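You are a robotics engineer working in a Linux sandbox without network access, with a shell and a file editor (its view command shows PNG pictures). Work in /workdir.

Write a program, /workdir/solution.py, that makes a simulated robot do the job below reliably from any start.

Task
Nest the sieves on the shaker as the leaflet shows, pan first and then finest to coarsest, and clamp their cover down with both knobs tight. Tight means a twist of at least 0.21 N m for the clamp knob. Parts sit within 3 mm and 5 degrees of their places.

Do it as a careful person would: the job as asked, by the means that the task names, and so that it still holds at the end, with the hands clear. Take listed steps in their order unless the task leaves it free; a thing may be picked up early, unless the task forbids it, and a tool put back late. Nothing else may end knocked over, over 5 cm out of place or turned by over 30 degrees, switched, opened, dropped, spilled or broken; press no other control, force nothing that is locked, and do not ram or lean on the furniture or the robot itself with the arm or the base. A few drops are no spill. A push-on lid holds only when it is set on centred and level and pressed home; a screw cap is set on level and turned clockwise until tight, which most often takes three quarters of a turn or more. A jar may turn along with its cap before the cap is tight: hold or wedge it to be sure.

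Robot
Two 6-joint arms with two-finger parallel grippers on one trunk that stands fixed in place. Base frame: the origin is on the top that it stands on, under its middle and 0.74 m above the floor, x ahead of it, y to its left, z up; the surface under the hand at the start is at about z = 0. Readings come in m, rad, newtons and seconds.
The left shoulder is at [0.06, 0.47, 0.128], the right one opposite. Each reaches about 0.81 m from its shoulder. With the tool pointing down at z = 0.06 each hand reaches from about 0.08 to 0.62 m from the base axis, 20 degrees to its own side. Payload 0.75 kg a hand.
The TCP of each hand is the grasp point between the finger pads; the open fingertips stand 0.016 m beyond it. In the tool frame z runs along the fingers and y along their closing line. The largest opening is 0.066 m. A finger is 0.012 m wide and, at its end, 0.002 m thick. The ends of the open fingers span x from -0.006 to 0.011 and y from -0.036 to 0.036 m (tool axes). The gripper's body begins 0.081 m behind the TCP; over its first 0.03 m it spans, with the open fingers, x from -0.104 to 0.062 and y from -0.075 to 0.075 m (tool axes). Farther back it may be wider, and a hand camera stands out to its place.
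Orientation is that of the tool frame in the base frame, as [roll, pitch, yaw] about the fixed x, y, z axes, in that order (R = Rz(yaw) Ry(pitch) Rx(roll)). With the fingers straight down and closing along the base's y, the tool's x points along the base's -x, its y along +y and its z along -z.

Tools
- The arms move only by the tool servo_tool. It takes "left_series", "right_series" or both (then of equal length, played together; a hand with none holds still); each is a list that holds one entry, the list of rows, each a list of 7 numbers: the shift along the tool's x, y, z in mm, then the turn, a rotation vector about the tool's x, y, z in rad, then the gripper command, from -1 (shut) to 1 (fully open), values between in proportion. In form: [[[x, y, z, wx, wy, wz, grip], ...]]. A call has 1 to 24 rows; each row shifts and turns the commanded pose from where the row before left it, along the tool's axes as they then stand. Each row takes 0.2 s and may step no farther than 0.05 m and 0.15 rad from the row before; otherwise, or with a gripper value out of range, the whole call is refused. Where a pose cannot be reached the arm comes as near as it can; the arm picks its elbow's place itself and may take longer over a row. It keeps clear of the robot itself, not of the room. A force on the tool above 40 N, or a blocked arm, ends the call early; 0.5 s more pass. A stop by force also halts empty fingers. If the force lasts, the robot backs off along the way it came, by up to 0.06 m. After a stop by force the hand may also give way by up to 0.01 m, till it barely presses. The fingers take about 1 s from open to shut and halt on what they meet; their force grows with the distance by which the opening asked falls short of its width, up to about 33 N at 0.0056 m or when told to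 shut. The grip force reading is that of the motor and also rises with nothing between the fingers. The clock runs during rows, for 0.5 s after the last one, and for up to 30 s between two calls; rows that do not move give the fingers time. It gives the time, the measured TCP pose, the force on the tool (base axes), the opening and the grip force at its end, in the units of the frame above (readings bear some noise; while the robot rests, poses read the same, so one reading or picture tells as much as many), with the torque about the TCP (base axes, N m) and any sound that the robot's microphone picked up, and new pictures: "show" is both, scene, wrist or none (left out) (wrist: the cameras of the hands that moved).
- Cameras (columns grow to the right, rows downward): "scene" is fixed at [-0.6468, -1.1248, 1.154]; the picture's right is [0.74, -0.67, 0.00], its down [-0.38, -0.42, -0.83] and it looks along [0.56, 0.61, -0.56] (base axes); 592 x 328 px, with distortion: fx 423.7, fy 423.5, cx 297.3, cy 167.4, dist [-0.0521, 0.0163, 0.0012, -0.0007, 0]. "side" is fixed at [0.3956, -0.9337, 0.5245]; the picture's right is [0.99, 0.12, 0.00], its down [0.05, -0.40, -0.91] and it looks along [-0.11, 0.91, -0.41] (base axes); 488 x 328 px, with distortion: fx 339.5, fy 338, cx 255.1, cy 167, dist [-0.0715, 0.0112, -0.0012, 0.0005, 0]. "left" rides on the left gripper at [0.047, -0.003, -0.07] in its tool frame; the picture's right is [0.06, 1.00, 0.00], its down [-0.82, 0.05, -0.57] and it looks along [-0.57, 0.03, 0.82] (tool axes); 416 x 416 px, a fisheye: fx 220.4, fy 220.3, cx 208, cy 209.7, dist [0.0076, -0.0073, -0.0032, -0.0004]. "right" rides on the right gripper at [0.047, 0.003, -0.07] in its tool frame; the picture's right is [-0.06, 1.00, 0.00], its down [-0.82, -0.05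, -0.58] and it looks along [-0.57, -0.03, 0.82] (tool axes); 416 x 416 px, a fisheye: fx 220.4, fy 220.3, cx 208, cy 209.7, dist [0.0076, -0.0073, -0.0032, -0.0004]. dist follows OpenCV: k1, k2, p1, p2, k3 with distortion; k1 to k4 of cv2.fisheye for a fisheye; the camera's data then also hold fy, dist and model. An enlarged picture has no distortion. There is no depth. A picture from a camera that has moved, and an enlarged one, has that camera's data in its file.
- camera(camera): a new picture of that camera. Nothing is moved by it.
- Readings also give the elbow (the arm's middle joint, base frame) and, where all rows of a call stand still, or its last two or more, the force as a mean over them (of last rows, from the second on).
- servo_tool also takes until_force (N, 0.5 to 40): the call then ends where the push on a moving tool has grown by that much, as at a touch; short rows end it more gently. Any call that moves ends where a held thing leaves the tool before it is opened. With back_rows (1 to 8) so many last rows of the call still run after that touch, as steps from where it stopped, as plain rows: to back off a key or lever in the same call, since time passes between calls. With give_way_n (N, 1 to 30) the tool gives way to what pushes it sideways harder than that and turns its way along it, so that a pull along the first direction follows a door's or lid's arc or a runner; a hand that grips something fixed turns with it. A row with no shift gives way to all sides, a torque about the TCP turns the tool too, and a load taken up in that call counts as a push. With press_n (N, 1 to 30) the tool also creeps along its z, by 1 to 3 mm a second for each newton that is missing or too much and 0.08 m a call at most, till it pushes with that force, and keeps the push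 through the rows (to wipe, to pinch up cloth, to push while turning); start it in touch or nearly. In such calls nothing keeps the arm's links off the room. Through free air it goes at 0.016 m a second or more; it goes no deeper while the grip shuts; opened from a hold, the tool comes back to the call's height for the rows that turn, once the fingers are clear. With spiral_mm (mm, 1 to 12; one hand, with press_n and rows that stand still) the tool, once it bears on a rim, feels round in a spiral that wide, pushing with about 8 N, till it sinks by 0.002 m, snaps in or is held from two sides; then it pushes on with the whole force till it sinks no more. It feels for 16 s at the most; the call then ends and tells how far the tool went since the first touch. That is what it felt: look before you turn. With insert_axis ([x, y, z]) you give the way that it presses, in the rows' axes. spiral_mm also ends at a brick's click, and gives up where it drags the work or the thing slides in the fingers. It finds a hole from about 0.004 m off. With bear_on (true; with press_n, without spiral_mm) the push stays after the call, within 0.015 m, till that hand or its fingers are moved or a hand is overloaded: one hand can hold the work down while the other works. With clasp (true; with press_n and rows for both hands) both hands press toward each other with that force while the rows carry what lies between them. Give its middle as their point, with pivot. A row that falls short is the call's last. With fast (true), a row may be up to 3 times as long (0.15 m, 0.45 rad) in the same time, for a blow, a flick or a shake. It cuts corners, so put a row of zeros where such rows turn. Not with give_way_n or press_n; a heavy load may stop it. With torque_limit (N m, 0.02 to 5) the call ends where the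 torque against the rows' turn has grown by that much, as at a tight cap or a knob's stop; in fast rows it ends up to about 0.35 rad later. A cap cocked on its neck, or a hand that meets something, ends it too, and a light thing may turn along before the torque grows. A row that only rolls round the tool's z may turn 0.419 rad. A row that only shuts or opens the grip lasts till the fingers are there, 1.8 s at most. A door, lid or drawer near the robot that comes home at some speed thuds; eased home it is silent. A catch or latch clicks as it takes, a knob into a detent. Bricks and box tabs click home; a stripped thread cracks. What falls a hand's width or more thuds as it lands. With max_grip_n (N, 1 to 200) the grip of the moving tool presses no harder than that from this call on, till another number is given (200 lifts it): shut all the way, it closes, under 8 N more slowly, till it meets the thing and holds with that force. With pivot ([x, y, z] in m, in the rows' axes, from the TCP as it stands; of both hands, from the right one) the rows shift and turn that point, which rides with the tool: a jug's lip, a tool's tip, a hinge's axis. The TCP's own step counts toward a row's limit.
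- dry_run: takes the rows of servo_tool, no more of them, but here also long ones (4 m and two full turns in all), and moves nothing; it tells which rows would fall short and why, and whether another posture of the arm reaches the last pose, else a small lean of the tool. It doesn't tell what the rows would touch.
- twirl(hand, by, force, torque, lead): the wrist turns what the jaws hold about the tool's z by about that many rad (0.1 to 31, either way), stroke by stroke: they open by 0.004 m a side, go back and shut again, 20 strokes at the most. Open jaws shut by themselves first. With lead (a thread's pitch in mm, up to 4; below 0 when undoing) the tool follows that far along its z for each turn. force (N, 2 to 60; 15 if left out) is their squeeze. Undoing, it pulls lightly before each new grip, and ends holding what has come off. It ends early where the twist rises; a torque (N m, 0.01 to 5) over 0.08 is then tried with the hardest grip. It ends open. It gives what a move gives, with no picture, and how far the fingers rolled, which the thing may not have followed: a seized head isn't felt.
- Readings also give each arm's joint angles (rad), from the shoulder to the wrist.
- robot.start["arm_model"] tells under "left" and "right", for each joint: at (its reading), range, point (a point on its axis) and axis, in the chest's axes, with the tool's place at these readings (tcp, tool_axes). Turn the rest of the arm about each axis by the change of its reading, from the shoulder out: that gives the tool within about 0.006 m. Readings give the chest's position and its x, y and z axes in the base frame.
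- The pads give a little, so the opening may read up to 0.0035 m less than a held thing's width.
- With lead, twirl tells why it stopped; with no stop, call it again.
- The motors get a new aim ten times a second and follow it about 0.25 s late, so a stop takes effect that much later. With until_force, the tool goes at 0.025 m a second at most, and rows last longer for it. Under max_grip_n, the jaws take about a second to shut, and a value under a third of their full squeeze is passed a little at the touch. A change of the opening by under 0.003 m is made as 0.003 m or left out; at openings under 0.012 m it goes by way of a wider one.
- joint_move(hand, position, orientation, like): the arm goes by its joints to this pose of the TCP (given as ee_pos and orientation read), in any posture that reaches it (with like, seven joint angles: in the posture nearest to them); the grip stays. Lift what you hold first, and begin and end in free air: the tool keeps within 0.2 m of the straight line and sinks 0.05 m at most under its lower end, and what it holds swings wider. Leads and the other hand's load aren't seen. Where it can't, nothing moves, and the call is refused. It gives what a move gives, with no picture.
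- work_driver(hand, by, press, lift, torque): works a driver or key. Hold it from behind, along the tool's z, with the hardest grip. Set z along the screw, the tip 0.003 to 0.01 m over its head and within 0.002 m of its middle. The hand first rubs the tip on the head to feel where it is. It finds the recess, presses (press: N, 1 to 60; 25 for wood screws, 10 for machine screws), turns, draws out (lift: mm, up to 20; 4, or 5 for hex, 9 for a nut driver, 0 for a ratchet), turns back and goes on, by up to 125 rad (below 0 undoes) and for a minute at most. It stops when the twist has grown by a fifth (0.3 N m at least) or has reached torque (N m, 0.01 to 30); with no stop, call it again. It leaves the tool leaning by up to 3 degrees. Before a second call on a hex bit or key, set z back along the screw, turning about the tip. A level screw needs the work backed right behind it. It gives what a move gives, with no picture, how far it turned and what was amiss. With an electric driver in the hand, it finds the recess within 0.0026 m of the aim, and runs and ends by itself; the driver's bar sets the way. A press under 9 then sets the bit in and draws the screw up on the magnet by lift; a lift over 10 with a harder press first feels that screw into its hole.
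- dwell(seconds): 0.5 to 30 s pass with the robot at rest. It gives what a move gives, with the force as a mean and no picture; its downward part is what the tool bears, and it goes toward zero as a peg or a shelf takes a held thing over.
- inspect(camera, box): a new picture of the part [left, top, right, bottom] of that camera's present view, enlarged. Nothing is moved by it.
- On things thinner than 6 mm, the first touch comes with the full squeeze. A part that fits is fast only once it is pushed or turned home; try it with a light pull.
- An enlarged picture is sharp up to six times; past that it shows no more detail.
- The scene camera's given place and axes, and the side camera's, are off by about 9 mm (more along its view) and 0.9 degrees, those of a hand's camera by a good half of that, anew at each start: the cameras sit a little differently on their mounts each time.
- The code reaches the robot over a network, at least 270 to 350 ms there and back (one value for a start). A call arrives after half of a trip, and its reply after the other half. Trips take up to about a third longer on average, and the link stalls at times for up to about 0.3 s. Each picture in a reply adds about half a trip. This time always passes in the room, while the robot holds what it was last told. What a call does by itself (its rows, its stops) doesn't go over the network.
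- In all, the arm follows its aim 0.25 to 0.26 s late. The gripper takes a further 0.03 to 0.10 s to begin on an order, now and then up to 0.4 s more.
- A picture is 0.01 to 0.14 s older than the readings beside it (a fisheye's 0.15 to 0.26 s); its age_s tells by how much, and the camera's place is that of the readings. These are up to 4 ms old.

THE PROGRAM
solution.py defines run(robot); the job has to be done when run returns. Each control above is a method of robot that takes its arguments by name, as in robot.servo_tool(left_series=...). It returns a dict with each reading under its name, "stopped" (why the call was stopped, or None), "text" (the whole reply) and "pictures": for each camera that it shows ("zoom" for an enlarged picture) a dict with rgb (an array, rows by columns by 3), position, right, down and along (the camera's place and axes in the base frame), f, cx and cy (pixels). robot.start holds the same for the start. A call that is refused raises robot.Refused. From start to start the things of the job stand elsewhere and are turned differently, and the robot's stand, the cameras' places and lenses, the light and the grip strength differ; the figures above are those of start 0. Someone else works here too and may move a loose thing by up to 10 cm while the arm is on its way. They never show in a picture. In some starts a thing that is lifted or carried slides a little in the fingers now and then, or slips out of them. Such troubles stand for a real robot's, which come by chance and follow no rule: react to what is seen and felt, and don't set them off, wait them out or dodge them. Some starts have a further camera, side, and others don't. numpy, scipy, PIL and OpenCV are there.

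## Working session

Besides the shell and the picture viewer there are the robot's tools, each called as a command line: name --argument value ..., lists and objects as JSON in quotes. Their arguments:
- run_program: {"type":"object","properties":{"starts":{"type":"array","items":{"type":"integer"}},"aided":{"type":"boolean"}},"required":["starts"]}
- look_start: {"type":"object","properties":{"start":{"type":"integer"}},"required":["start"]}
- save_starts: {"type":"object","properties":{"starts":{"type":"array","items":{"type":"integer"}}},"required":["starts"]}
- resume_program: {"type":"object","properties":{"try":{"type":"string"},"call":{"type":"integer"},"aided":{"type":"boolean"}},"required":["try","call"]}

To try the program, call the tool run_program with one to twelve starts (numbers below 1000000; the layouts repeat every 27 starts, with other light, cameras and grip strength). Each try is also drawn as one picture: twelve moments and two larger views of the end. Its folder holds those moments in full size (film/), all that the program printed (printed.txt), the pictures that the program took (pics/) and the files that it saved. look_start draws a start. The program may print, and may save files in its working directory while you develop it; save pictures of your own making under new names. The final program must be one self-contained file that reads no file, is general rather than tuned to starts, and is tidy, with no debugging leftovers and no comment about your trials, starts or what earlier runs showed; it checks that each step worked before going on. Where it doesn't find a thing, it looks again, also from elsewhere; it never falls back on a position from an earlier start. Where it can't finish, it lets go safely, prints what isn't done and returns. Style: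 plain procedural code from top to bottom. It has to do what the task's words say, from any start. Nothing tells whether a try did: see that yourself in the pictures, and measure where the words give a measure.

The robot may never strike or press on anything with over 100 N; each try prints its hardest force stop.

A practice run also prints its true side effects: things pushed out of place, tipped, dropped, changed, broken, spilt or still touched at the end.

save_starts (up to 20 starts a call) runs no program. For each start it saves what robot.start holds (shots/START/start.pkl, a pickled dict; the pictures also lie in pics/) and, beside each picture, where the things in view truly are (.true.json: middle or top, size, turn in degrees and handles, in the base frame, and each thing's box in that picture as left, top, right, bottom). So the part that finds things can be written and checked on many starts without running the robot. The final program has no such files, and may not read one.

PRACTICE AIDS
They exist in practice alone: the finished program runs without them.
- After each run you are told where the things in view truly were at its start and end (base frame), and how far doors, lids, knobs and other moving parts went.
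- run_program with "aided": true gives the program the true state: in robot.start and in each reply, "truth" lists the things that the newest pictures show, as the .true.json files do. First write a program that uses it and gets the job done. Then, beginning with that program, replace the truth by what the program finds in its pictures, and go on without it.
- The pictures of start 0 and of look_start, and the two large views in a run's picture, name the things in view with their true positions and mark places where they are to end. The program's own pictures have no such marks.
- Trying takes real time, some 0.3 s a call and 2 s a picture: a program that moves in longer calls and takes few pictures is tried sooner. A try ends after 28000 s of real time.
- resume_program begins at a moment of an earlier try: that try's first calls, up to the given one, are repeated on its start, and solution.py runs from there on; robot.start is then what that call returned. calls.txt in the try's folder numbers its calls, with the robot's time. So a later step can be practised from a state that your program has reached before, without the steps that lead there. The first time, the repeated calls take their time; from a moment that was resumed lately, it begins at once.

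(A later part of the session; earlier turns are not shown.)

```bash
cd /workdir && cat src/h_job.py
```

```text
# ---------------------------------------------------------------- the nest

NEST = ("pan",) + SIEVES + ("cover",)
# The height of each part's bottom above the table when it is in place.
LEVEL = dict(zip(NEST, 0.0655 + 0.022 * np.arange(7) + [0, 0, 0, 0, 0, 0, 0.004]), bar=0.2105)
THREAD_START, KNOB_DOWN, PITCH = 0.23, 0.2225, 0.00125
# Twists in N m: one safely over what is asked, and one that a knob gives only at its stop.
FIRM, AT_STOP = 0.28, 0.42
# How far from its place a part may be seen: aside, in height and in lean.
LEEWAY = {"pan": (0.0028, 0.005, 0.045), "sieve": (0.0028, 0.005, 0.045), "cover": (0.0028, 0.005, 0.045),
          "bar": (0.006, 0.006, 0.13), "knob": (0.008, 0.006, 0.25)}


def place_of(cell, name):
    """The pose at which a part is to be let go."""
    shaker = cell.things["shaker"]
    if name in KNOBS:
        return shaker["p"] + shaker["R"] @ [0, (2 * KNOBS.index(name) - 1) * ROD_APART, THREAD_START], shaker["R"]
    return shaker["p"] + LEVEL[name] * UP, shaker["R"] @ rz(np.pi / 2)


def sits(cell, name):
    """Whether a part was seen in its place. If so, it is noted as level there."""
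    thing, (p, R) = cell.things[name], place_of(cell, name)
    off = thing["p"] - p
    if off[2] < -0.012 or (np.array([np.linalg.norm(off[:2]), off[2], lean(thing)]) > LEEWAY[kind_of(name)]).any():
        return False
    thing.update(p=p + off * [name in NEST, name in NEST, name in KNOBS and off[2] < -0.004], R=R)
    return True


def let_go(cell, hand):
    """Let go of a part on the shaker and look at it. Tells whether it sits right."""
    name = cell.arm[hand].load["name"]
    release(cell, hand)
    set_opening(cell, hand, OPEN)
    view = snapshot(cell, hand)
    seen = refit([view], cell.errors, cell.things[name], UNSURE)
    log("   placed", name, ((seen["p"] - place_of(cell, name)[0]) * 1e3).round(1), "lean %.1f" % np.degrees(lean(seen)), round(seen["match"], 2), seen["count"])
    keep(cell, [view], [seen])
    if seen["match"] < SEEN:
        forget(cell, name)
        return False
    cell.things[name] = seen
    return sits(cell, name)


def seat_in_nest(cell, hand, goal):
    """Lower a part into the one below, aimed by what the same picture shows of both, and centre it on the shaker."""
    name = cell.arm[hand].load["name"]
    below = cell.things[(("shaker",) + NEST)[NEST.index(name)]]
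    middle, R = carry(cell, hand, goal, 0.028)
    for attempt in range(5):
        view = hidden_by(measure_load(cell, hand), cell.errors, load_pose(cell, hand))
        seen = refit([view], cell.errors, below, np.diag([0.002, 0.002, 0.0015, 1e-4, 1e-4, 1e-4]), 6)
        shift = (seen["p"] - below["p"]) * (seen["match"] > 0.35)
        mouth = np.append((below["p"] + shift)[:2], middle[2] + shift[2])
        inward = (middle + shift / 2 - mouth) * [1, 1, 0]
        inward /= max(1, np.linalg.norm(inward) / 0.0015)
        stray = cell.random.normal(size=3) * [0.0006, 0.0006, 0] * min(attempt, 2)
        log("   below", (shift * 1e3).round(1), round(seen["match"], 2), seen["count"], "mouth", ((mouth - middle) * 1e3).round(1), "inward", (inward * 1e3).round(1))
        lower_to(cell, hand, mouth + inward / 3 + stray + 0.0125 * UP, R, 0.005, 0.0009)
        log("   above", ((load_pose(cell, hand)["p"] - mouth) * 1e3).round(1))
        lower_to(cell, hand, mouth + inward + 0.002 * UP, R, 0.003)
        measure_load(cell, hand)
        log("   down", ((load_pose(cell, hand)["p"] - mouth) * 1e3).round(1), "lean %.1f" % np.degrees(lean(load_pose(cell, hand))), cell.arm[hand].force)
        if load_pose(cell, hand)["p"][2] < mouth[2] + 0.0075:
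            lower_to(cell, hand, mouth + inward + 0.0015 * UP, R, 0.003, 0.0008, height=0.0013)
        log("   centred", ((load_pose(cell, hand)["p"] - mouth) * 1e3).round(1))
        if load_pose(cell, hand)["p"][2] < mouth[2] + (0.003 if name == "cover" else 0.004):
            return let_go(cell, hand)
        rise(cell, hand, 0.022)
    raise Trouble(f"the {name} does not go into the nest")


# ---------------------------------------------------------------- the clamp

def rub(cell, hand, radius):
    """Rub the load round in a level spiral, twisting it a little, so that a hole that bears on its rod can find it."""
    arm, share = cell.arm[hand], np.linspace(0, 1, 25)[1:-1]
    a, swell = 6 * np.pi * share + cell.random.uniform(0, 7), radius * np.minimum(0.3 + share, 6 - 6 * share).clip(0, 1)
    (p, R), middle = tool(cell, hand), load_pose(cell, hand)["p"]
    turns, shifts = rz(4 * swell * np.sin(1.7 * a)), rz(a)[..., 0] * swell[:, None]
    changes = posture(cell, hand, middle + shifts + turns @ (p - middle), turns @ R) - joints(cell, hand)
    leads = friction(arm.q)[1] * (np.sign(np.diff(changes, axis=0, prepend=0)) - arm.side) * [0.6, 0, 0, 0.6, 0.6, 0.6]
    send(cell, hand, [*(arm.aim + changes + leads), arm.aim])


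def depths(cell, hand):
    """How far the load's highest and lowest hole have gone down over the rods."""
    load = load_pose(cell, hand)
    if load["name"] in NEST or np.linalg.norm((load["p"] - place_of(cell, load["name"])[0])[:2]) > 0.009:
        return 0, 0
    slant = (load["name"] == "bar") * ROD_APART * abs(load["R"][2, 0])
    log("   rods: off", ((load["p"] - place_of(cell, load["name"])[0])[:2] * 1e3).round(1), "depth %.1f slant %.1f" % ((ROD_TOP - load["p"][2]) * 1e3, slant * 1e3), truth_of(cell))
    return ROD_TOP - load["p"][2] - slant, ROD_TOP - load["p"][2] + slant


def thread_on(cell, hand, aim, R):
    """Thread the load over the rods and down to this point. If no hole finds its rod, lift it again.

    It is not pushed down till all holes are on, since the bar would wedge on one rod alone."""
    top = np.append(aim[:2], ROD_TOP)
    lower_to(cell, hand, top + 0.003 * UP, R, 0.003, 0.0009, lean=0.018)
    log("   above", ((load_pose(cell, hand)["p"] - top) * 1e3).round(1))
    lower_to(cell, hand, top - 0.0115 * UP, R, 0.003)
    for radius in (0.004, 0.004, 0.005, None):
        measure_load(cell, hand)
        least, most = depths(cell, hand)
        if least > 0.003:
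            lower_to(cell, hand, np.append(load_pose(cell, hand)["p"][:2], aim[2] - 0.001), R, 0.003)
            log("   down", ((load_pose(cell, hand)["p"] - aim) * 1e3).round(1))
            return True
        if not radius or most > 0.018:
            break
        rub(cell, hand, radius)
    if most < 0.004:
        lower_to(cell, hand, np.append(load_pose(cell, hand)["p"][:2], ROD_TOP + 0.011), R, 0.003)
    return most >= 0.004


def seat_bar(cell, hand, goal):
    """Thread the bar over both rods and down onto the cover."""
    p, R = carry(cell, hand, goal, hover("bar", goal[0]))
    for _ in range(3):
        measure_load(cell, hand)
        if thread_on(cell, hand, p, R):
            return let_go(cell, hand)
    raise Trouble("the bar does not go over the rods")


def bar_shift(cell, view, point):
    """By how much a view shows a point that is fixed to the bar off its known place."""
    bar = cell.things["bar"]
    seen = refit([view], cell.errors, bar, np.diag([0.002, 0.002, 0.002, 0.01, 0.01, 0.005]), 6)
    shift = seen["p"] + seen["R"] @ bar["R"].T @ (point - bar["p"]) - point
    log("   bar", (shift * 1e3).round(1), round(seen["match"], 2), seen["count"])
    keep(cell, [view], [seen])
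    return shift * (seen["match"] > 0.35)


def seat_knob(cell, hand, goal):
    """Slide a knob over its rod, down to where the thread begins."""
    p, R = carry(cell, hand, goal, hover("knob", goal[0]))
    lower_to(cell, hand, np.append(p[:2], ROD_TOP + 0.012), R, 0.005)
    for trust in (0.5, 0, 1, 0.5):
        view = hidden_by(measure_load(cell, hand), cell.errors, load_pose(cell, hand))
        if thread_on(cell, hand, p + trust * bar_shift(cell, view, p), R):
            return let_go(cell, hand)
    raise Trouble("the knob does not go over its rod")


def wrench(cell, name):
    """How to turn a knob on its rod: the hand, its tilt, and the headings at which a stroke begins and ends."""
    yaws, best = np.radians(np.arange(0, 360, 5)), (0,)
    for hand in HANDS:
        for tilt in TILTS[TILTS > 0.3]:
            R = leaning(yaws, tilt + 0 * yaws)
            point = np.append(cell.things[name]["p"][:2], LEVEL["bar"] + 0.012) + GRIPS["knob"][0][0]
            merits = ease(cell, hand, name, point - R @ PAD, R, 0.012) * (1 - 0.8 * abs(tilt - 0.55))
            for steps in (9, 18, 27):
                worst = np.min([np.roll(merits, k) for k in range(steps + 1)], 0)
                merit = worst.max() * steps ** 0.8
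                if merit > best[0]:
                    best = merit, hand, tilt, yaws[worst.argmax()], yaws[worst.argmax()] - yaws[steps]
    if best[0] <= 0:
        raise Trouble("the knob is out of reach")
    log("wrench", name, best[:2], np.degrees(best[2:]), "call", cell.robot.n)
    return SimpleNamespace(name=name, **dict(zip(("hand", "tilt", "start", "end"), best[1:])))


def arc(cell, way, a, b, sink=0.0):
    """The true joint angles that swing the hand round its knob from one heading to another."""
    R = leaning(np.linspace(a, b, 30), np.full(30, way.tilt))
    point = cell.things[way.name]["p"] + GRIPS["knob"][0][0] - np.linspace(0, sink, 30)[:, None] * UP
    return posture(cell, way.hand, point - R @ PAD, R)


def measure_gap(cell, way):
    """Measure where the knob between the open fingers is. Gives how far it has yet to go down to the level bar."""
    view, knob = snapshot(cell, way.hand), cell.things[way.name]
    views = [unmasked(view), unmasked(close_up(cell, view, knob["p"] + 0.012 * UP, 0.026))]
    seen = refit(views, cell.errors, knob, np.diag([0.002, 0.002, 0.003, 0.004, 0.004, 1e-4]))
    keep(cell, views[1:], [seen])
    log("   gap %.2f" % ((seen["p"][2] - KNOB_DOWN) * 1e3), ((seen["p"] - cell.things["shaker"]["p"]) * 1e3).round(1), round(seen["match"], 2))
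    if seen["match"] < SEEN:
        forget(cell, way.name)
        raise Trouble("the knob is not seen on its rod")
    knob["p"] = seen["p"]
    return seen["p"][2] - KNOB_DOWN


def reach_knob(cell, way):
    """Put the open fingers round a knob, ready for a stroke."""
    hand, arm = way.hand, cell.arm[way.hand]
    p, R = forward(root_of(cell, hand), arc(cell, way, way.start, way.start)[0])
    arm.opening = OPEN
    travel(cell, hand, posture(cell, hand, p + 0.022 * UP, R))
    line(cell, hand, p, R, 0.006)


def swing_back(cell, way, yaw):
    """Open the fingers and swing them back to the start of a stroke."""
    cell.arm[way.hand].opening = GRIPS["knob"][1]
    follow(cell, way.hand, [arc(cell, way, yaw, way.start)], 0.036)


def twist(cell, way):
    """The torque about the knob's axis against tightening, as the hand reads it."""
    arm = cell.arm[way.hand]
    return (arm.torque + np.cross(tool(cell, way.hand)[0] - cell.things[way.name]["p"], arm.force))[2]


def present_yaw(cell, way):
    return way.start + wrap(heading(tool(cell, way.hand)[1][:, 2]) - way.start + 1) - 1


def run_down(cell, way, leave):
    """Spin a knob down till this gap is left under it, or it bears on the bar."""
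    hand, arm, stroke = way.hand, cell.arm[way.hand], way.start - way.end
    drop, gap, stops = PITCH * stroke / (2 * np.pi), measure_gap(cell, way), 0
    for _ in range(12):
        count = min(int((gap - leave) / drop + 0.5), int(0.003 / drop))
        if count <= 0:
            return
        swing_back(cell, way, way.start)
        for _ in range(count):
            arm.opening = 0
            free = follow(cell, hand, [arc(cell, way, way.start, way.end, 0.002)], 0.036, strict=False, torque_limit=0.3)
            log("      stroke", free, "%.2f" % twist(cell, way), arm.width, truth_of(cell))
            if not free:
                set_opening(cell, hand, GRIPS["knob"][1])
            swing_back(cell, way, present_yaw(cell, way))
            if not free:
                break
            cell.things[way.name]["p"] = cell.things[way.name]["p"] - drop * UP
        gap, stops = measure_gap(cell, way), 0 if free else stops + 1
        if not free and gap < 0.001 * stops:
            return
    raise Trouble("the knob does not run down its thread")


def tighten(cell, way):
    """Turn a knob in small steps till the twist leaps at its stop, or has long been well over what is asked.

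    A first stroke with open fingers shows how much of the twist is the arm's own friction."""
    yaws = np.arange(way.start, way.end - 0.01, -np.radians(7.5))

    def stroke():
        for a, b in zip(yaws, yaws[1:]):
            follow(cell, way.hand, [arc(cell, way, a, b)], 0.02)
            yield twist(cell, way)

    swing_back(cell, way, way.start)
    idle, firm = np.mean(list(stroke())), 0
    for _ in range(200 // len(yaws)):
        swing_back(cell, way, way.end)
        cell.arm[way.hand].opening, before, seen = 0, 0, []
        for reading in stroke():
            torque = reading - idle
            firm += torque > FIRM
            seen.append((round(float(torque), 2), cell.arm[way.hand].width))
            if torque > max(AT_STOP, before + 0.12) or firm > 36:
                log("   tight", "idle %.2f" % idle, seen, truth_of(cell))
                set_opening(cell, way.hand, GRIPS["knob"][1])
                return
            before = torque
        log("   loose", "idle %.2f" % idle, seen, truth_of(cell))
    raise Trouble("the knob does not get tight")


def knobs_on(cell):
    """Whether both knobs are on their rods; one that is not known to be is looked for and put back."""
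    lost = [name for name in KNOBS if name not in cell.things or not sits(cell, name)]
    return all(put(cell, name, seat_knob) for name in lost)


def run_knob(cell, name, leave):
    if not knobs_on(cell):
        return False
    way = wrench(cell, name)
    reach_knob(cell, way)
    run_down(cell, way, leave)
    rise(cell, way.hand, 0.025)
    return True


def tighten_knob(cell, name):
    if not knobs_on(cell):
        return False
    way = wrench(cell, name)
    reach_knob(cell, way)
    run_down(cell, way, 0.0003)
    tighten(cell, way)
    swing_back(cell, way, present_yaw(cell, way))
    gap = measure_gap(cell, way)
    rise(cell, way.hand, 0.025)
    if gap > 0.003:
        raise Trouble("the knob has stuck above the bar")
    return True


# ---------------------------------------------------------------- the job

def find_things(cell):
    stand_clear(cell)
    study_shaker(cell, survey(cell))
    find_all(cell)
    if cell.things[KNOBS[0]]["p"][1] > cell.things[KNOBS[1]]["p"][1]:
        cell.things.update({a: dict(cell.things[b], name=a) for a, b in (KNOBS, KNOBS[::-1])})
    return True


def fetch_clamp(cell):
    """Move the bar or a knob into the open now if it would be hard to get at with the nest in place."""
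    find_all(cell)
    later = SimpleNamespace(**dict(vars(cell), things={"shaker": cell.things["shaker"]}))
    for name in ("red", "bar"):
        later.things[name] = dict(zip(("p", "R"), place_of(cell, name)))
    for name in KNOBS + ("bar",):
        there = pose(cell.things[name])
        if access(later, name, there).max() < 0.004 and access(cell, name, there).max() > 0:
            move_aside(cell, name, cell.things["shaker"]["p"])
    return True


def put(cell, name, seat):
    """Take a part toward its place; seat does the last of it. Tells whether the part then sits right."""
    find_all(cell)
    goal = place_of(cell, name)
    if np.linalg.norm(cell.things[name]["p"] - goal[0]) < 0.03:
        cell.things[name] = look_round(cell, name, cell.things[name]) or cell.things[name]
        if sits(cell, name):
            return True
    culprit = in_the_way(cell, name)
    if culprit:
        log("in the way", culprit)
        move_aside(cell, culprit, cell.things[name]["p"])
    hand, hold, stop = plan(cell, name, goal)
    pick(cell, hand, name, hold)
    if stop:
        set_down(cell, hand, stop)
        return False
    return seat(cell, hand, goal)


# The knobs come down by turns, since a bar that one of them tips makes the nest creep aside.
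STEPS = ([("find the parts", find_things, ()), ("get the clamp within reach", fetch_clamp, ())]
         + [(f"nest the {name}", put, (name, seat_in_nest)) for name in NEST]
         + [("lay the bar", put, ("bar", seat_bar))] + [(f"put on {name}", put, (name, seat_knob)) for name in KNOBS]
         + [(f"run down {name}", run_knob, (name, gap)) for name, gap in zip(KNOBS, (0.0009, 0.0004))]
         + [(f"tighten {name}", tighten_knob, (name,)) for name in KNOBS]
         + [(f"try {KNOBS[0]} again", tighten_knob, (KNOBS[0],))])


def recover(cell):
    """Get the hand that is out empty and clear of the things round it."""
    for hand, arm in cell.arm.items():
        if arm.parked:
            continue
        note(cell, cell.robot.dwell(seconds=1.0))
        name = arm.load and arm.load["name"]
        if arm.load and arm.width < EMPTY:
            cell.things[name], arm.load = load_pose(cell, hand), None
            forget(cell, name)
        if not arm.load:
            set_opening(cell, hand, max(arm.opening, min(arm.width + 0.02, OPEN)))
            rise(cell, hand, 0.04)
            arm.opening = OPEN
        elif depths(cell, hand)[1] > 0.004:
            release(cell, hand)
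        else:
            rise(cell, hand, 0.03)
            unload(cell, hand)
            forget(cell, name)


def insist(cell, tries, step, *arguments):
    """Try a step till it tells that it is done; after trouble, get clear first. Gives what is still amiss, if any."""
    amiss, troubled = "it did not come right", False
    for _ in range(tries):
        try:
            if troubled:
                recover(cell)
                troubled = False
            if step(cell, *arguments):
                return None
        except (Trouble, cell.robot.Refused) as trouble:
            log("TROUBLE", trouble, "call", cell.robot.n)
            amiss, troubled = str(trouble), True
    return amiss


def empty_hands(cell):
    if any(arm.load or arm.opening < OPEN for arm in cell.arm.values()):
        recover(cell)
    return True


def stand_clear(cell):
    for hand in HANDS:
        if cell.arm[hand].load:
            let_down(cell, hand)
        park(cell, hand)
    return True


def new_cell(robot):
    """All that is known about the robot and the things round it."""
    cell = SimpleNamespace(robot=robot, things={}, missing={}, tint={}, random=np.random.default_rng(0),
                           caution=0.0, errors={hand: np.zeros(ERRORS) for hand in HANDS},
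                           mount={hand: camera_mount(robot.start, hand) for hand in HANDS},
                           arm={hand: SimpleNamespace(opening=OPEN, sent=OPEN, load=None, lost=True, parked=True)
                                for hand in HANDS})
    note(cell, robot.start)
    return cell


def work(cell, first=0):
    for k, (title, step, arguments) in list(enumerate(STEPS))[first:]:
        amiss = insist(cell, 8, step, *arguments)
        if amiss:
            print(f"Not done: {', '.join(entry[0] for entry in STEPS[k:])} ({amiss}).")
            break
        save(cell, k)
    else:
        print("The nest is clamped and both knobs are tight.")
    insist(cell, 4, empty_hands)
    amiss = insist(cell, 5, stand_clear)
    if amiss:
        print(f"Not done: take the hands clear ({amiss}).")
```

```bash
cd /workdir && cat src/g_carry.py
```

```text
# ---------------------------------------------------------------- picking and carrying

PAD = np.array([0.0025, 0, 0.009])
# Where the pads meet each thing, in its own axes, and how wide the fingers are opened for it.
RIM_GRIPS = [(0, 0.0487, 0.0235), (0, -0.0487, 0.0235)], 0.026
GRIPS = {"sieve": RIM_GRIPS, "pan": RIM_GRIPS, "cover": ([(0, 0, 0.021)], 0.04), "knob": ([(0, 0, 0.0145)], 0.044),
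         "bar": ([(x, 0, 0.011) for x in (-0.07, -0.05, -0.03, 0, 0.03, 0.05, 0.07)], 0.049)}
TILTS = np.radians(np.arange(-45, 51, 5))
EMPTY = 0.0005


def compose(a, b):
    """The pose b, given in the frame a, as seen from outside. Each may be one pose or many."""
    return a[0] + (a[1] @ b[0][..., None])[..., 0], a[1] @ b[1]


def invert(a):
    return -a[1].T @ a[0], a[1].T


def pose(thing):
    return thing["p"], thing["R"]


def holds(name):
    """Ways to hold a thing: poses of the tool in its axes, how well each is liked, and which are steady.

    The others, the bar by an end or a knob askew, only serve to get a thing out of a cramped place."""
    ways = [(*point, tilt, 0) for point in GRIPS[kind_of(name)][0] for tilt in TILTS]
    if name in KNOBS:
        ways += [(0, 0, 0.0145 + 0.009 * abs(roll), tilt, roll)
                 for roll in (-0.4, -0.22, 0.22, 0.4) for tilt in TILTS[7:18]]
    points, tilts, rolls = np.array(ways)[:, :3], *np.array(ways)[:, 3:].T
    R = Rotation.from_rotvec(np.outer(rolls, [1, 0, 0])).as_matrix() @ leaning(0 * tilts, tilts)
    liking = (1 - 0.45 * np.abs(tilts - 0.45) - 3 * (tilts - 0.72).clip(0)) * (1 - 150 * points[:, 0] ** 2 - abs(rolls))
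    return (points - R @ PAD, R), liking, (np.abs(points[:, 0]) < 0.04) & (rolls == 0)


def turned_holds(name, hold):
    """A hold, or many, in all the turns about the thing's upright axis that come to the same."""
    turns = rz(np.radians(np.arange(0, 360, {"bar": 180, "knob": 5}.get(kind_of(name), 10))))
    return compose((np.zeros(3), turns), (hold[0][..., None, :], hold[1][..., None, :, :]))


def ease(cell, hand, name, p, R, height):
    """How roomy and how well within reach these tool poses are, also when raised; zero where they won't do."""
    merit = np.full(p.shape[:-1], 0.03)
    for lifted, opening in ((height, OPEN), (0, GRIPS[kind_of(name)][1])):
        q = posture(cell, hand, p + lifted * UP, R)
        merit = np.minimum(merit, 0.1 * slack(hand, q - cell.errors[hand][:6]) - 0.0015)
        live = merit > 0
        gap = clearance(cell, hand, q[live], opening, grasping=name)
        merit[live] = np.minimum(merit[live], np.maximum(gap - 0.002, 0.2 * (gap + 0.004)))
    return merit.clip(0) * (1 - 0.1 * (np.abs(q[..., 5]) - 1.2).clip(0) - 0.7 * (1.1 - q[..., 2]).clip(0, 1))


def hover(name, p):
    """How far a thing at this place is lifted to be clear of what is round it."""
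    return 0.056 if name == "bar" and p[2] > 0.05 else 0.04


def access(cell, name, place):
    """The ease of each hold on a thing at this pose, by hand, hold and turn.

    A bar that is wedged aslant on a rod comes free only if it is lifted by its low end."""
    ways, liking, steady = holds(name)
    p, R = compose(place, turned_holds(name, ways))
    allowed = steady[:, None] | (place[0][2] < 0.05)
    if name == "bar" and place[0][2] > 0.05 and abs(place[1][2, 0]) > 0.09:
        allowed = (p + R @ PAD - place[0]) @ place[1][:, 0] * np.sign(place[1][2, 0]) < -0.04
    return np.array([ease(cell, hand, name, p, R, hover(name, place[0])) for hand in HANDS]) * liking[:, None] * allowed


def link(a, b):
    """For each hand and hold, how well it serves at two places with this access."""
    a, b = a.max(2), b.max(2)
    return np.minimum(a, b) * (1 + 10 * (a + b))


def free_spots(cell, name, count):
    """Poses on the open table, within the arms' reach, where a thing can be set down."""
    y = cell.things["shaker"]["p"][1]
    spots = cell.random.uniform([0.12, max(y - 0.51, -0.5), 0.004], [0.55, min(y + 0.51, 0.5), 0.004], (1500, 3))
    size = {"bar": 0.1, "knob": 0.03}.get(kind_of(name), 0.055)
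    room = distance(obstacles(cell, [name])[1:], spots) - size
    spots = spots[room > min(0.04, np.percentile(room, 90))][:count] * [1, 1, 0]
    return [(spot, rz(cell.random.uniform(0, np.pi))) for spot in spots]


def plan(cell, name, goal):
    """The hand and hold with which to take a thing, and a stop on the table if no hold serves well all the way."""
    here, there = access(cell, name, pose(cell.things[name])), access(cell, name, goal)
    merits, stop = link(here, there), None
    best = 1.7 * merits.max()
    if merits.max() < 0.012:
        for spot in free_spots(cell, name, 60 if name == "bar" else 25):
            midway = access(cell, name, spot)
            first, second = link(here, midway), link(midway, there).max()
            merit = min(first.max(), second) + 0.01 * second
            if merit > best and second > 1.7 * link(here, there).max():
                best, merits, stop = merit, first, spot
    if merits.max() <= 0:
        raise Trouble(f"the {name} is out of reach")
    k, way = np.unravel_index(merits.argmax(), merits.shape)
    p, R = turned_holds(name, holds(name)[0])
    turn = here[k, way].argmax()
    log(name, HANDS[k], "merit %.4f" % merits.max(), "tilt", np.degrees(np.arcsin(holds(name)[0][1][way][0, 2])).round(), "stop", stop and stop[0], "call", cell.robot.n)
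    return HANDS[k], (p[way, turn], R[way, turn]), stop


def in_the_way(cell, name):
    """The loose thing, if any, that keeps the hands from this one."""
    thing = cell.things[name]
    best, culprit = 2 * access(cell, name, pose(thing)).max() + 0.002, None
    if best > 0.01:
        return None
    for near in list(cell.things.values()):
        if near["name"] not in (name, "shaker") and near["p"][2] < 0.02 and np.linalg.norm(near["p"] - thing["p"]) < 0.25:
            del cell.things[near["name"]]
            merit = access(cell, name, pose(thing)).max()
            cell.things[near["name"]] = near
            if merit > best and access(cell, near["name"], pose(near)).max() > 0:
                best, culprit = merit, near["name"]
    return culprit


def move_aside(cell, name, away_from):
    """Set a thing down in the open, where it is easy to take again."""
    here = access(cell, name, pose(cell.things[name]))
    spots = [spot for spot in free_spots(cell, name, 30) if np.linalg.norm(spot[0] - away_from) > 0.22]
    if not spots:
        raise Trouble(f"there is no room for the {name}")
    easy = [access(cell, name, spot) for spot in spots]
    goal = spots[np.argmax([link(here, there).max() * there.max((1, 2)).sum() for there in easy])]
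    hand, hold, stop = plan(cell, name, goal)
    pick(cell, hand, name, hold)
    set_down(cell, hand, stop or goal)


def check_place(cell, hand, name):
    """Measure where a thing stands, from the hand above it. The bar's long sides fit even if it was moved along them."""
    view, thing = snapshot(cell, hand), cell.things[name]
    seen = refit([view], cell.errors, thing, UNSURE if thing["p"][2] > 0.003 or lean(thing) > 0.03 else NEARLY_THERE)
    log("   hover", name, ((seen["p"] - thing["p"]) * 1e3).round(1), round(seen["match"], 2), seen["count"])
    keep(cell, [view], [seen])
    if seen["match"] < (0.65 if name == "bar" and not thing.get("found anew") else SEEN):
        forget(cell, name)
        raise Trouble(f"the {name} is not where it was")
    cell.things[name] = seen


def load_pose(cell, hand):
    """The load as a thing in the room."""
    load = cell.arm[hand].load
    p, R = compose(tool(cell, hand), pose(load))
    return dict(load, p=p, R=R)


def in_fingers(cell, hand, slide, swing):
    """How far the load may be off its guess if it can slide between the pads and swing about them."""
    p, R = tool(cell, hand)
    lever = load_pose(cell, hand)["p"] - p - R @ PAD
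    turns = R * [0.025, swing, 0.025]
    return np.block([[R * [slide, 0.0012, slide], np.cross(turns.T, lever).T], [np.zeros((3, 3)), turns]])


def measure_load(cell, hand, strict=True):
    """Measure how the load sits in the fingers. Gives the view. If strict, it must be seen as well as felt."""
    arm, view = cell.arm[hand], snapshot(cell, hand)
    guess, views = load_pose(cell, hand), [view]
    if guess["name"] in KNOBS:
        views = [unmasked(view), unmasked(dict(close_up(cell, view, guess["p"] + 0.012 * UP, 0.024), q=view["q"]))]
    seen = refit(views, cell.errors, guess, in_fingers(cell, hand, 0.0025, 0.06))
    if seen["match"] < 0.7:
        slid = refit(views, cell.errors, guess, in_fingers(cell, hand, 0.007, 0.25), 60)
        seen = slid if slid["match"] > seen["match"] + 0.05 else seen
    log("   load", ((seen["p"] - guess["p"]) * 1e3).round(1), "turn", np.degrees(rotvec(seen["R"] @ guess["R"].T)).round(1), round(seen["match"], 2), seen["count"], "width", arm.width)
    keep(cell, views, [seen])
    if arm.width < EMPTY or (strict and seen["match"] < SEEN):
        raise Trouble(f"the {guess['name']} is not in the fingers as it should be")
    if seen["match"] >= SEEN:
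        p, R = compose(invert(tool(cell, hand)), pose(seen))
        arm.load = dict(name=seen["name"], p=p, R=R)
    return view


def pick(cell, hand, name, hold, look=True):
    arm = cell.arm[hand]
    p, R = compose(pose(cell.things[name]), hold)
    arm.opening = OPEN
    travel(cell, hand, posture(cell, hand, p + 0.04 * UP, R))
    if look:
        check_place(cell, hand, name)
    p, R = compose(pose(cell.things[name]), hold)
    arm.opening = GRIPS[kind_of(name)][1]
    line(cell, hand, p + 0.022 * UP, R, 0.01)
    settle(cell, hand, p + 0.022 * UP, R, PAD[None], 0.002, 0.003)
    line(cell, hand, p, R, 0.006)
    settle(cell, hand, p, R, PAD[None], 0.0015, 0.0015, tries=4)
    set_opening(cell, hand, 0)
    thing = cell.things.pop(name)
    p, R = compose(invert(tool(cell, hand)), pose(thing))
    arm.load = dict(name=name, p=p, R=R)
    rise(cell, hand, hover(name, thing["p"]))
    if look:
        measure_load(cell, hand)


def holding_at(cell, hand, p, R):
    """The tool pose that brings the load to this pose."""
    return compose((p, R), invert(pose(cell.arm[hand].load)))


def carry(cell, hand, goal, height):
    """Carry the load to this height above a pose, or a turn of it that comes to the same. Gives the pose taken.

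    A level load stays level on the way unless there is no such path."""
    load = cell.arm[hand].load
    p, R = compose(goal, turned_holds(load["name"], invert(pose(load))))
    merits = ease(cell, hand, load["name"], p, R, height)
    merits *= 1 - 0.03 * np.abs(posture(cell, hand, p, R) - joints(cell, hand)).sum(1)
    best = np.argsort(-merits)[:min(3, (merits > 0).sum())]
    for level, k in [(level, k) for level in (load_pose(cell, hand)["R"][2, 2] > 0.9, False) for k in best]:
        above = p[k] + height * UP, R[k]
        try:
            legs = level_route(cell, hand, *above) if level else free_route(cell, hand, posture(cell, hand, *above))
        except Trouble:
            continue
        if not level: log("   not level")
        follow(cell, hand, legs, 0.02)
        return compose((p[k], R[k]), pose(load))
    raise Trouble(f"the {load['name']} cannot be set there as it is held")


def lower_to(cell, hand, p, R, step, within=None, **bounds):
    """Bring the load straight to a pose, to within so much if that is given."""
    line(cell, hand, *holding_at(cell, hand, p, R), step)
    if within:
        load = cell.arm[hand].load
        ends = np.outer((1, -1), load["R"][:, 0]) * (ROD_APART if load["name"] == "bar" else 0)
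        settle(cell, hand, *holding_at(cell, hand, p, R), load["p"] + ends, within, **bounds)


def release(cell, hand):
    """Let go of the load where it is, and lift the fingers clear."""
    arm, thing = cell.arm[hand], load_pose(cell, hand)
    arm.load, cell.things[thing["name"]] = None, thing
    set_opening(cell, hand, GRIPS[kind_of(thing["name"])][1])
    rise(cell, hand, 0.038)
    arm.opening = OPEN


def set_down(cell, hand, spot, look=True):
    """Set the load on the table."""
    name = cell.arm[hand].load["name"]
    p, R = carry(cell, hand, spot, 0.04)
    if look:
        measure_load(cell, hand, strict=False)
    lower_to(cell, hand, p + 0.01 * UP, R, 0.008)
    lower_to(cell, hand, p - 0.002 * UP, R, 0.003)
    release(cell, hand)
    cell.things[name].update(p=cell.things[name]["p"] * [1, 1, 0], R=R)


def unload(cell, hand):
    """Set the load on the table, at the nearest roomy spot that it can be carried to."""
    load = cell.arm[hand].load
    spots, ways = free_spots(cell, load["name"], 150), turned_holds(load["name"], invert(pose(load)))
    merits = [min(ease(cell, hand, load["name"], *compose(spot, ways), 0.04).max(), 0.02)
              - 0.01 * np.linalg.norm(spot[0] - tool(cell, hand)[0]) for spot in spots]
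    set_down(cell, hand, spots[cell.random.choice(np.argsort(merits)[-4:])])


def stand_up(cell, name):
    """Take a toppled knob by its head, swing it toward upright about the pads, and set it down in the open.

    It is carried as if the way it is to lie next were upright."""
    knob, (ways, _, steady), options = cell.things[name], holds(name), []
    middle = np.maximum(knob["p"] + knob["R"] @ HEAD, [-np.inf, -np.inf, 0.0115])
    p, R = (part[:, ::36] for part in turned_holds(name, ways))
    spots = [(spot, access(cell, name, spot)) for spot in free_spots(cell, name, 12)]
    for swing in [knob["tip"] - tip for tip, _ in RESTS if tip <= knob["tip"]]:
        for yaw in np.arange(0, 2 * np.pi, 0.3) if knob["tip"] > 3 else [heading(-knob["R"][:, 2])]:
            axes = rz(yaw) @ ry(-swing)
            grasps = compose((middle - axes @ HEAD, axes), (p, R))
            here = np.array([ease(cell, hand, name, *grasps, 0.04) for hand in HANDS]) * steady[:, None]
            here *= grasps[1][..., 2, 2] < -0.64
            for spot, there in spots:
                merits = link(here, there)
                k, way = np.unravel_index(merits.argmax(), merits.shape)
                at = way, here[k, way].argmax()
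                options.append((merits.max() * (0.15 + swing), HANDS[k], spot, (p[at], R[at]),
                                (grasps[0][at], grasps[1][at])))
    merit, hand, spot, hold, grasp = max(options, key=lambda option: option[0])
    if merit <= 0:
        raise Trouble(f"the {name} has fallen out of reach")
    log("stand up", name, hand, "merit %.4f" % merit, "tilt", np.degrees(np.arcsin(hold[1][0, 2])), "call", cell.robot.n)
    pick(cell, hand, name, compose(invert(pose(knob)), grasp), look=False)
    cell.arm[hand].load.update(zip(("p", "R"), invert(hold)))
    set_down(cell, hand, spot, look=False)
    forget(cell, name)


def find_all(cell):
    """Find whatever is missing, and stand toppled knobs up."""
    for _ in range(8):
        find_missing(cell)
        toppled = [name for name in KNOBS if cell.things[name].get("tip")]
        if not toppled:
            return
        stand_up(cell, toppled[0])
    raise Trouble("a knob does not stay upright")


def let_down(cell, hand):
    """Lower the load straight onto what is under it, and let go."""
    load, drops = load_pose(cell, hand), np.arange(0, 0.5, 0.002)
    spheres = load_spheres(load["name"])
    middles = spheres[:, :3] @ load["R"].T + load["p"] - drops[:, None, None] * UP
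    rests = (distance(obstacles(cell), middles) < spheres[:, 3]).any(1)
    lower_to(cell, hand, load["p"] - drops[rests.argmax()] * UP, load["R"], 0.005)
    release(cell, hand)
```

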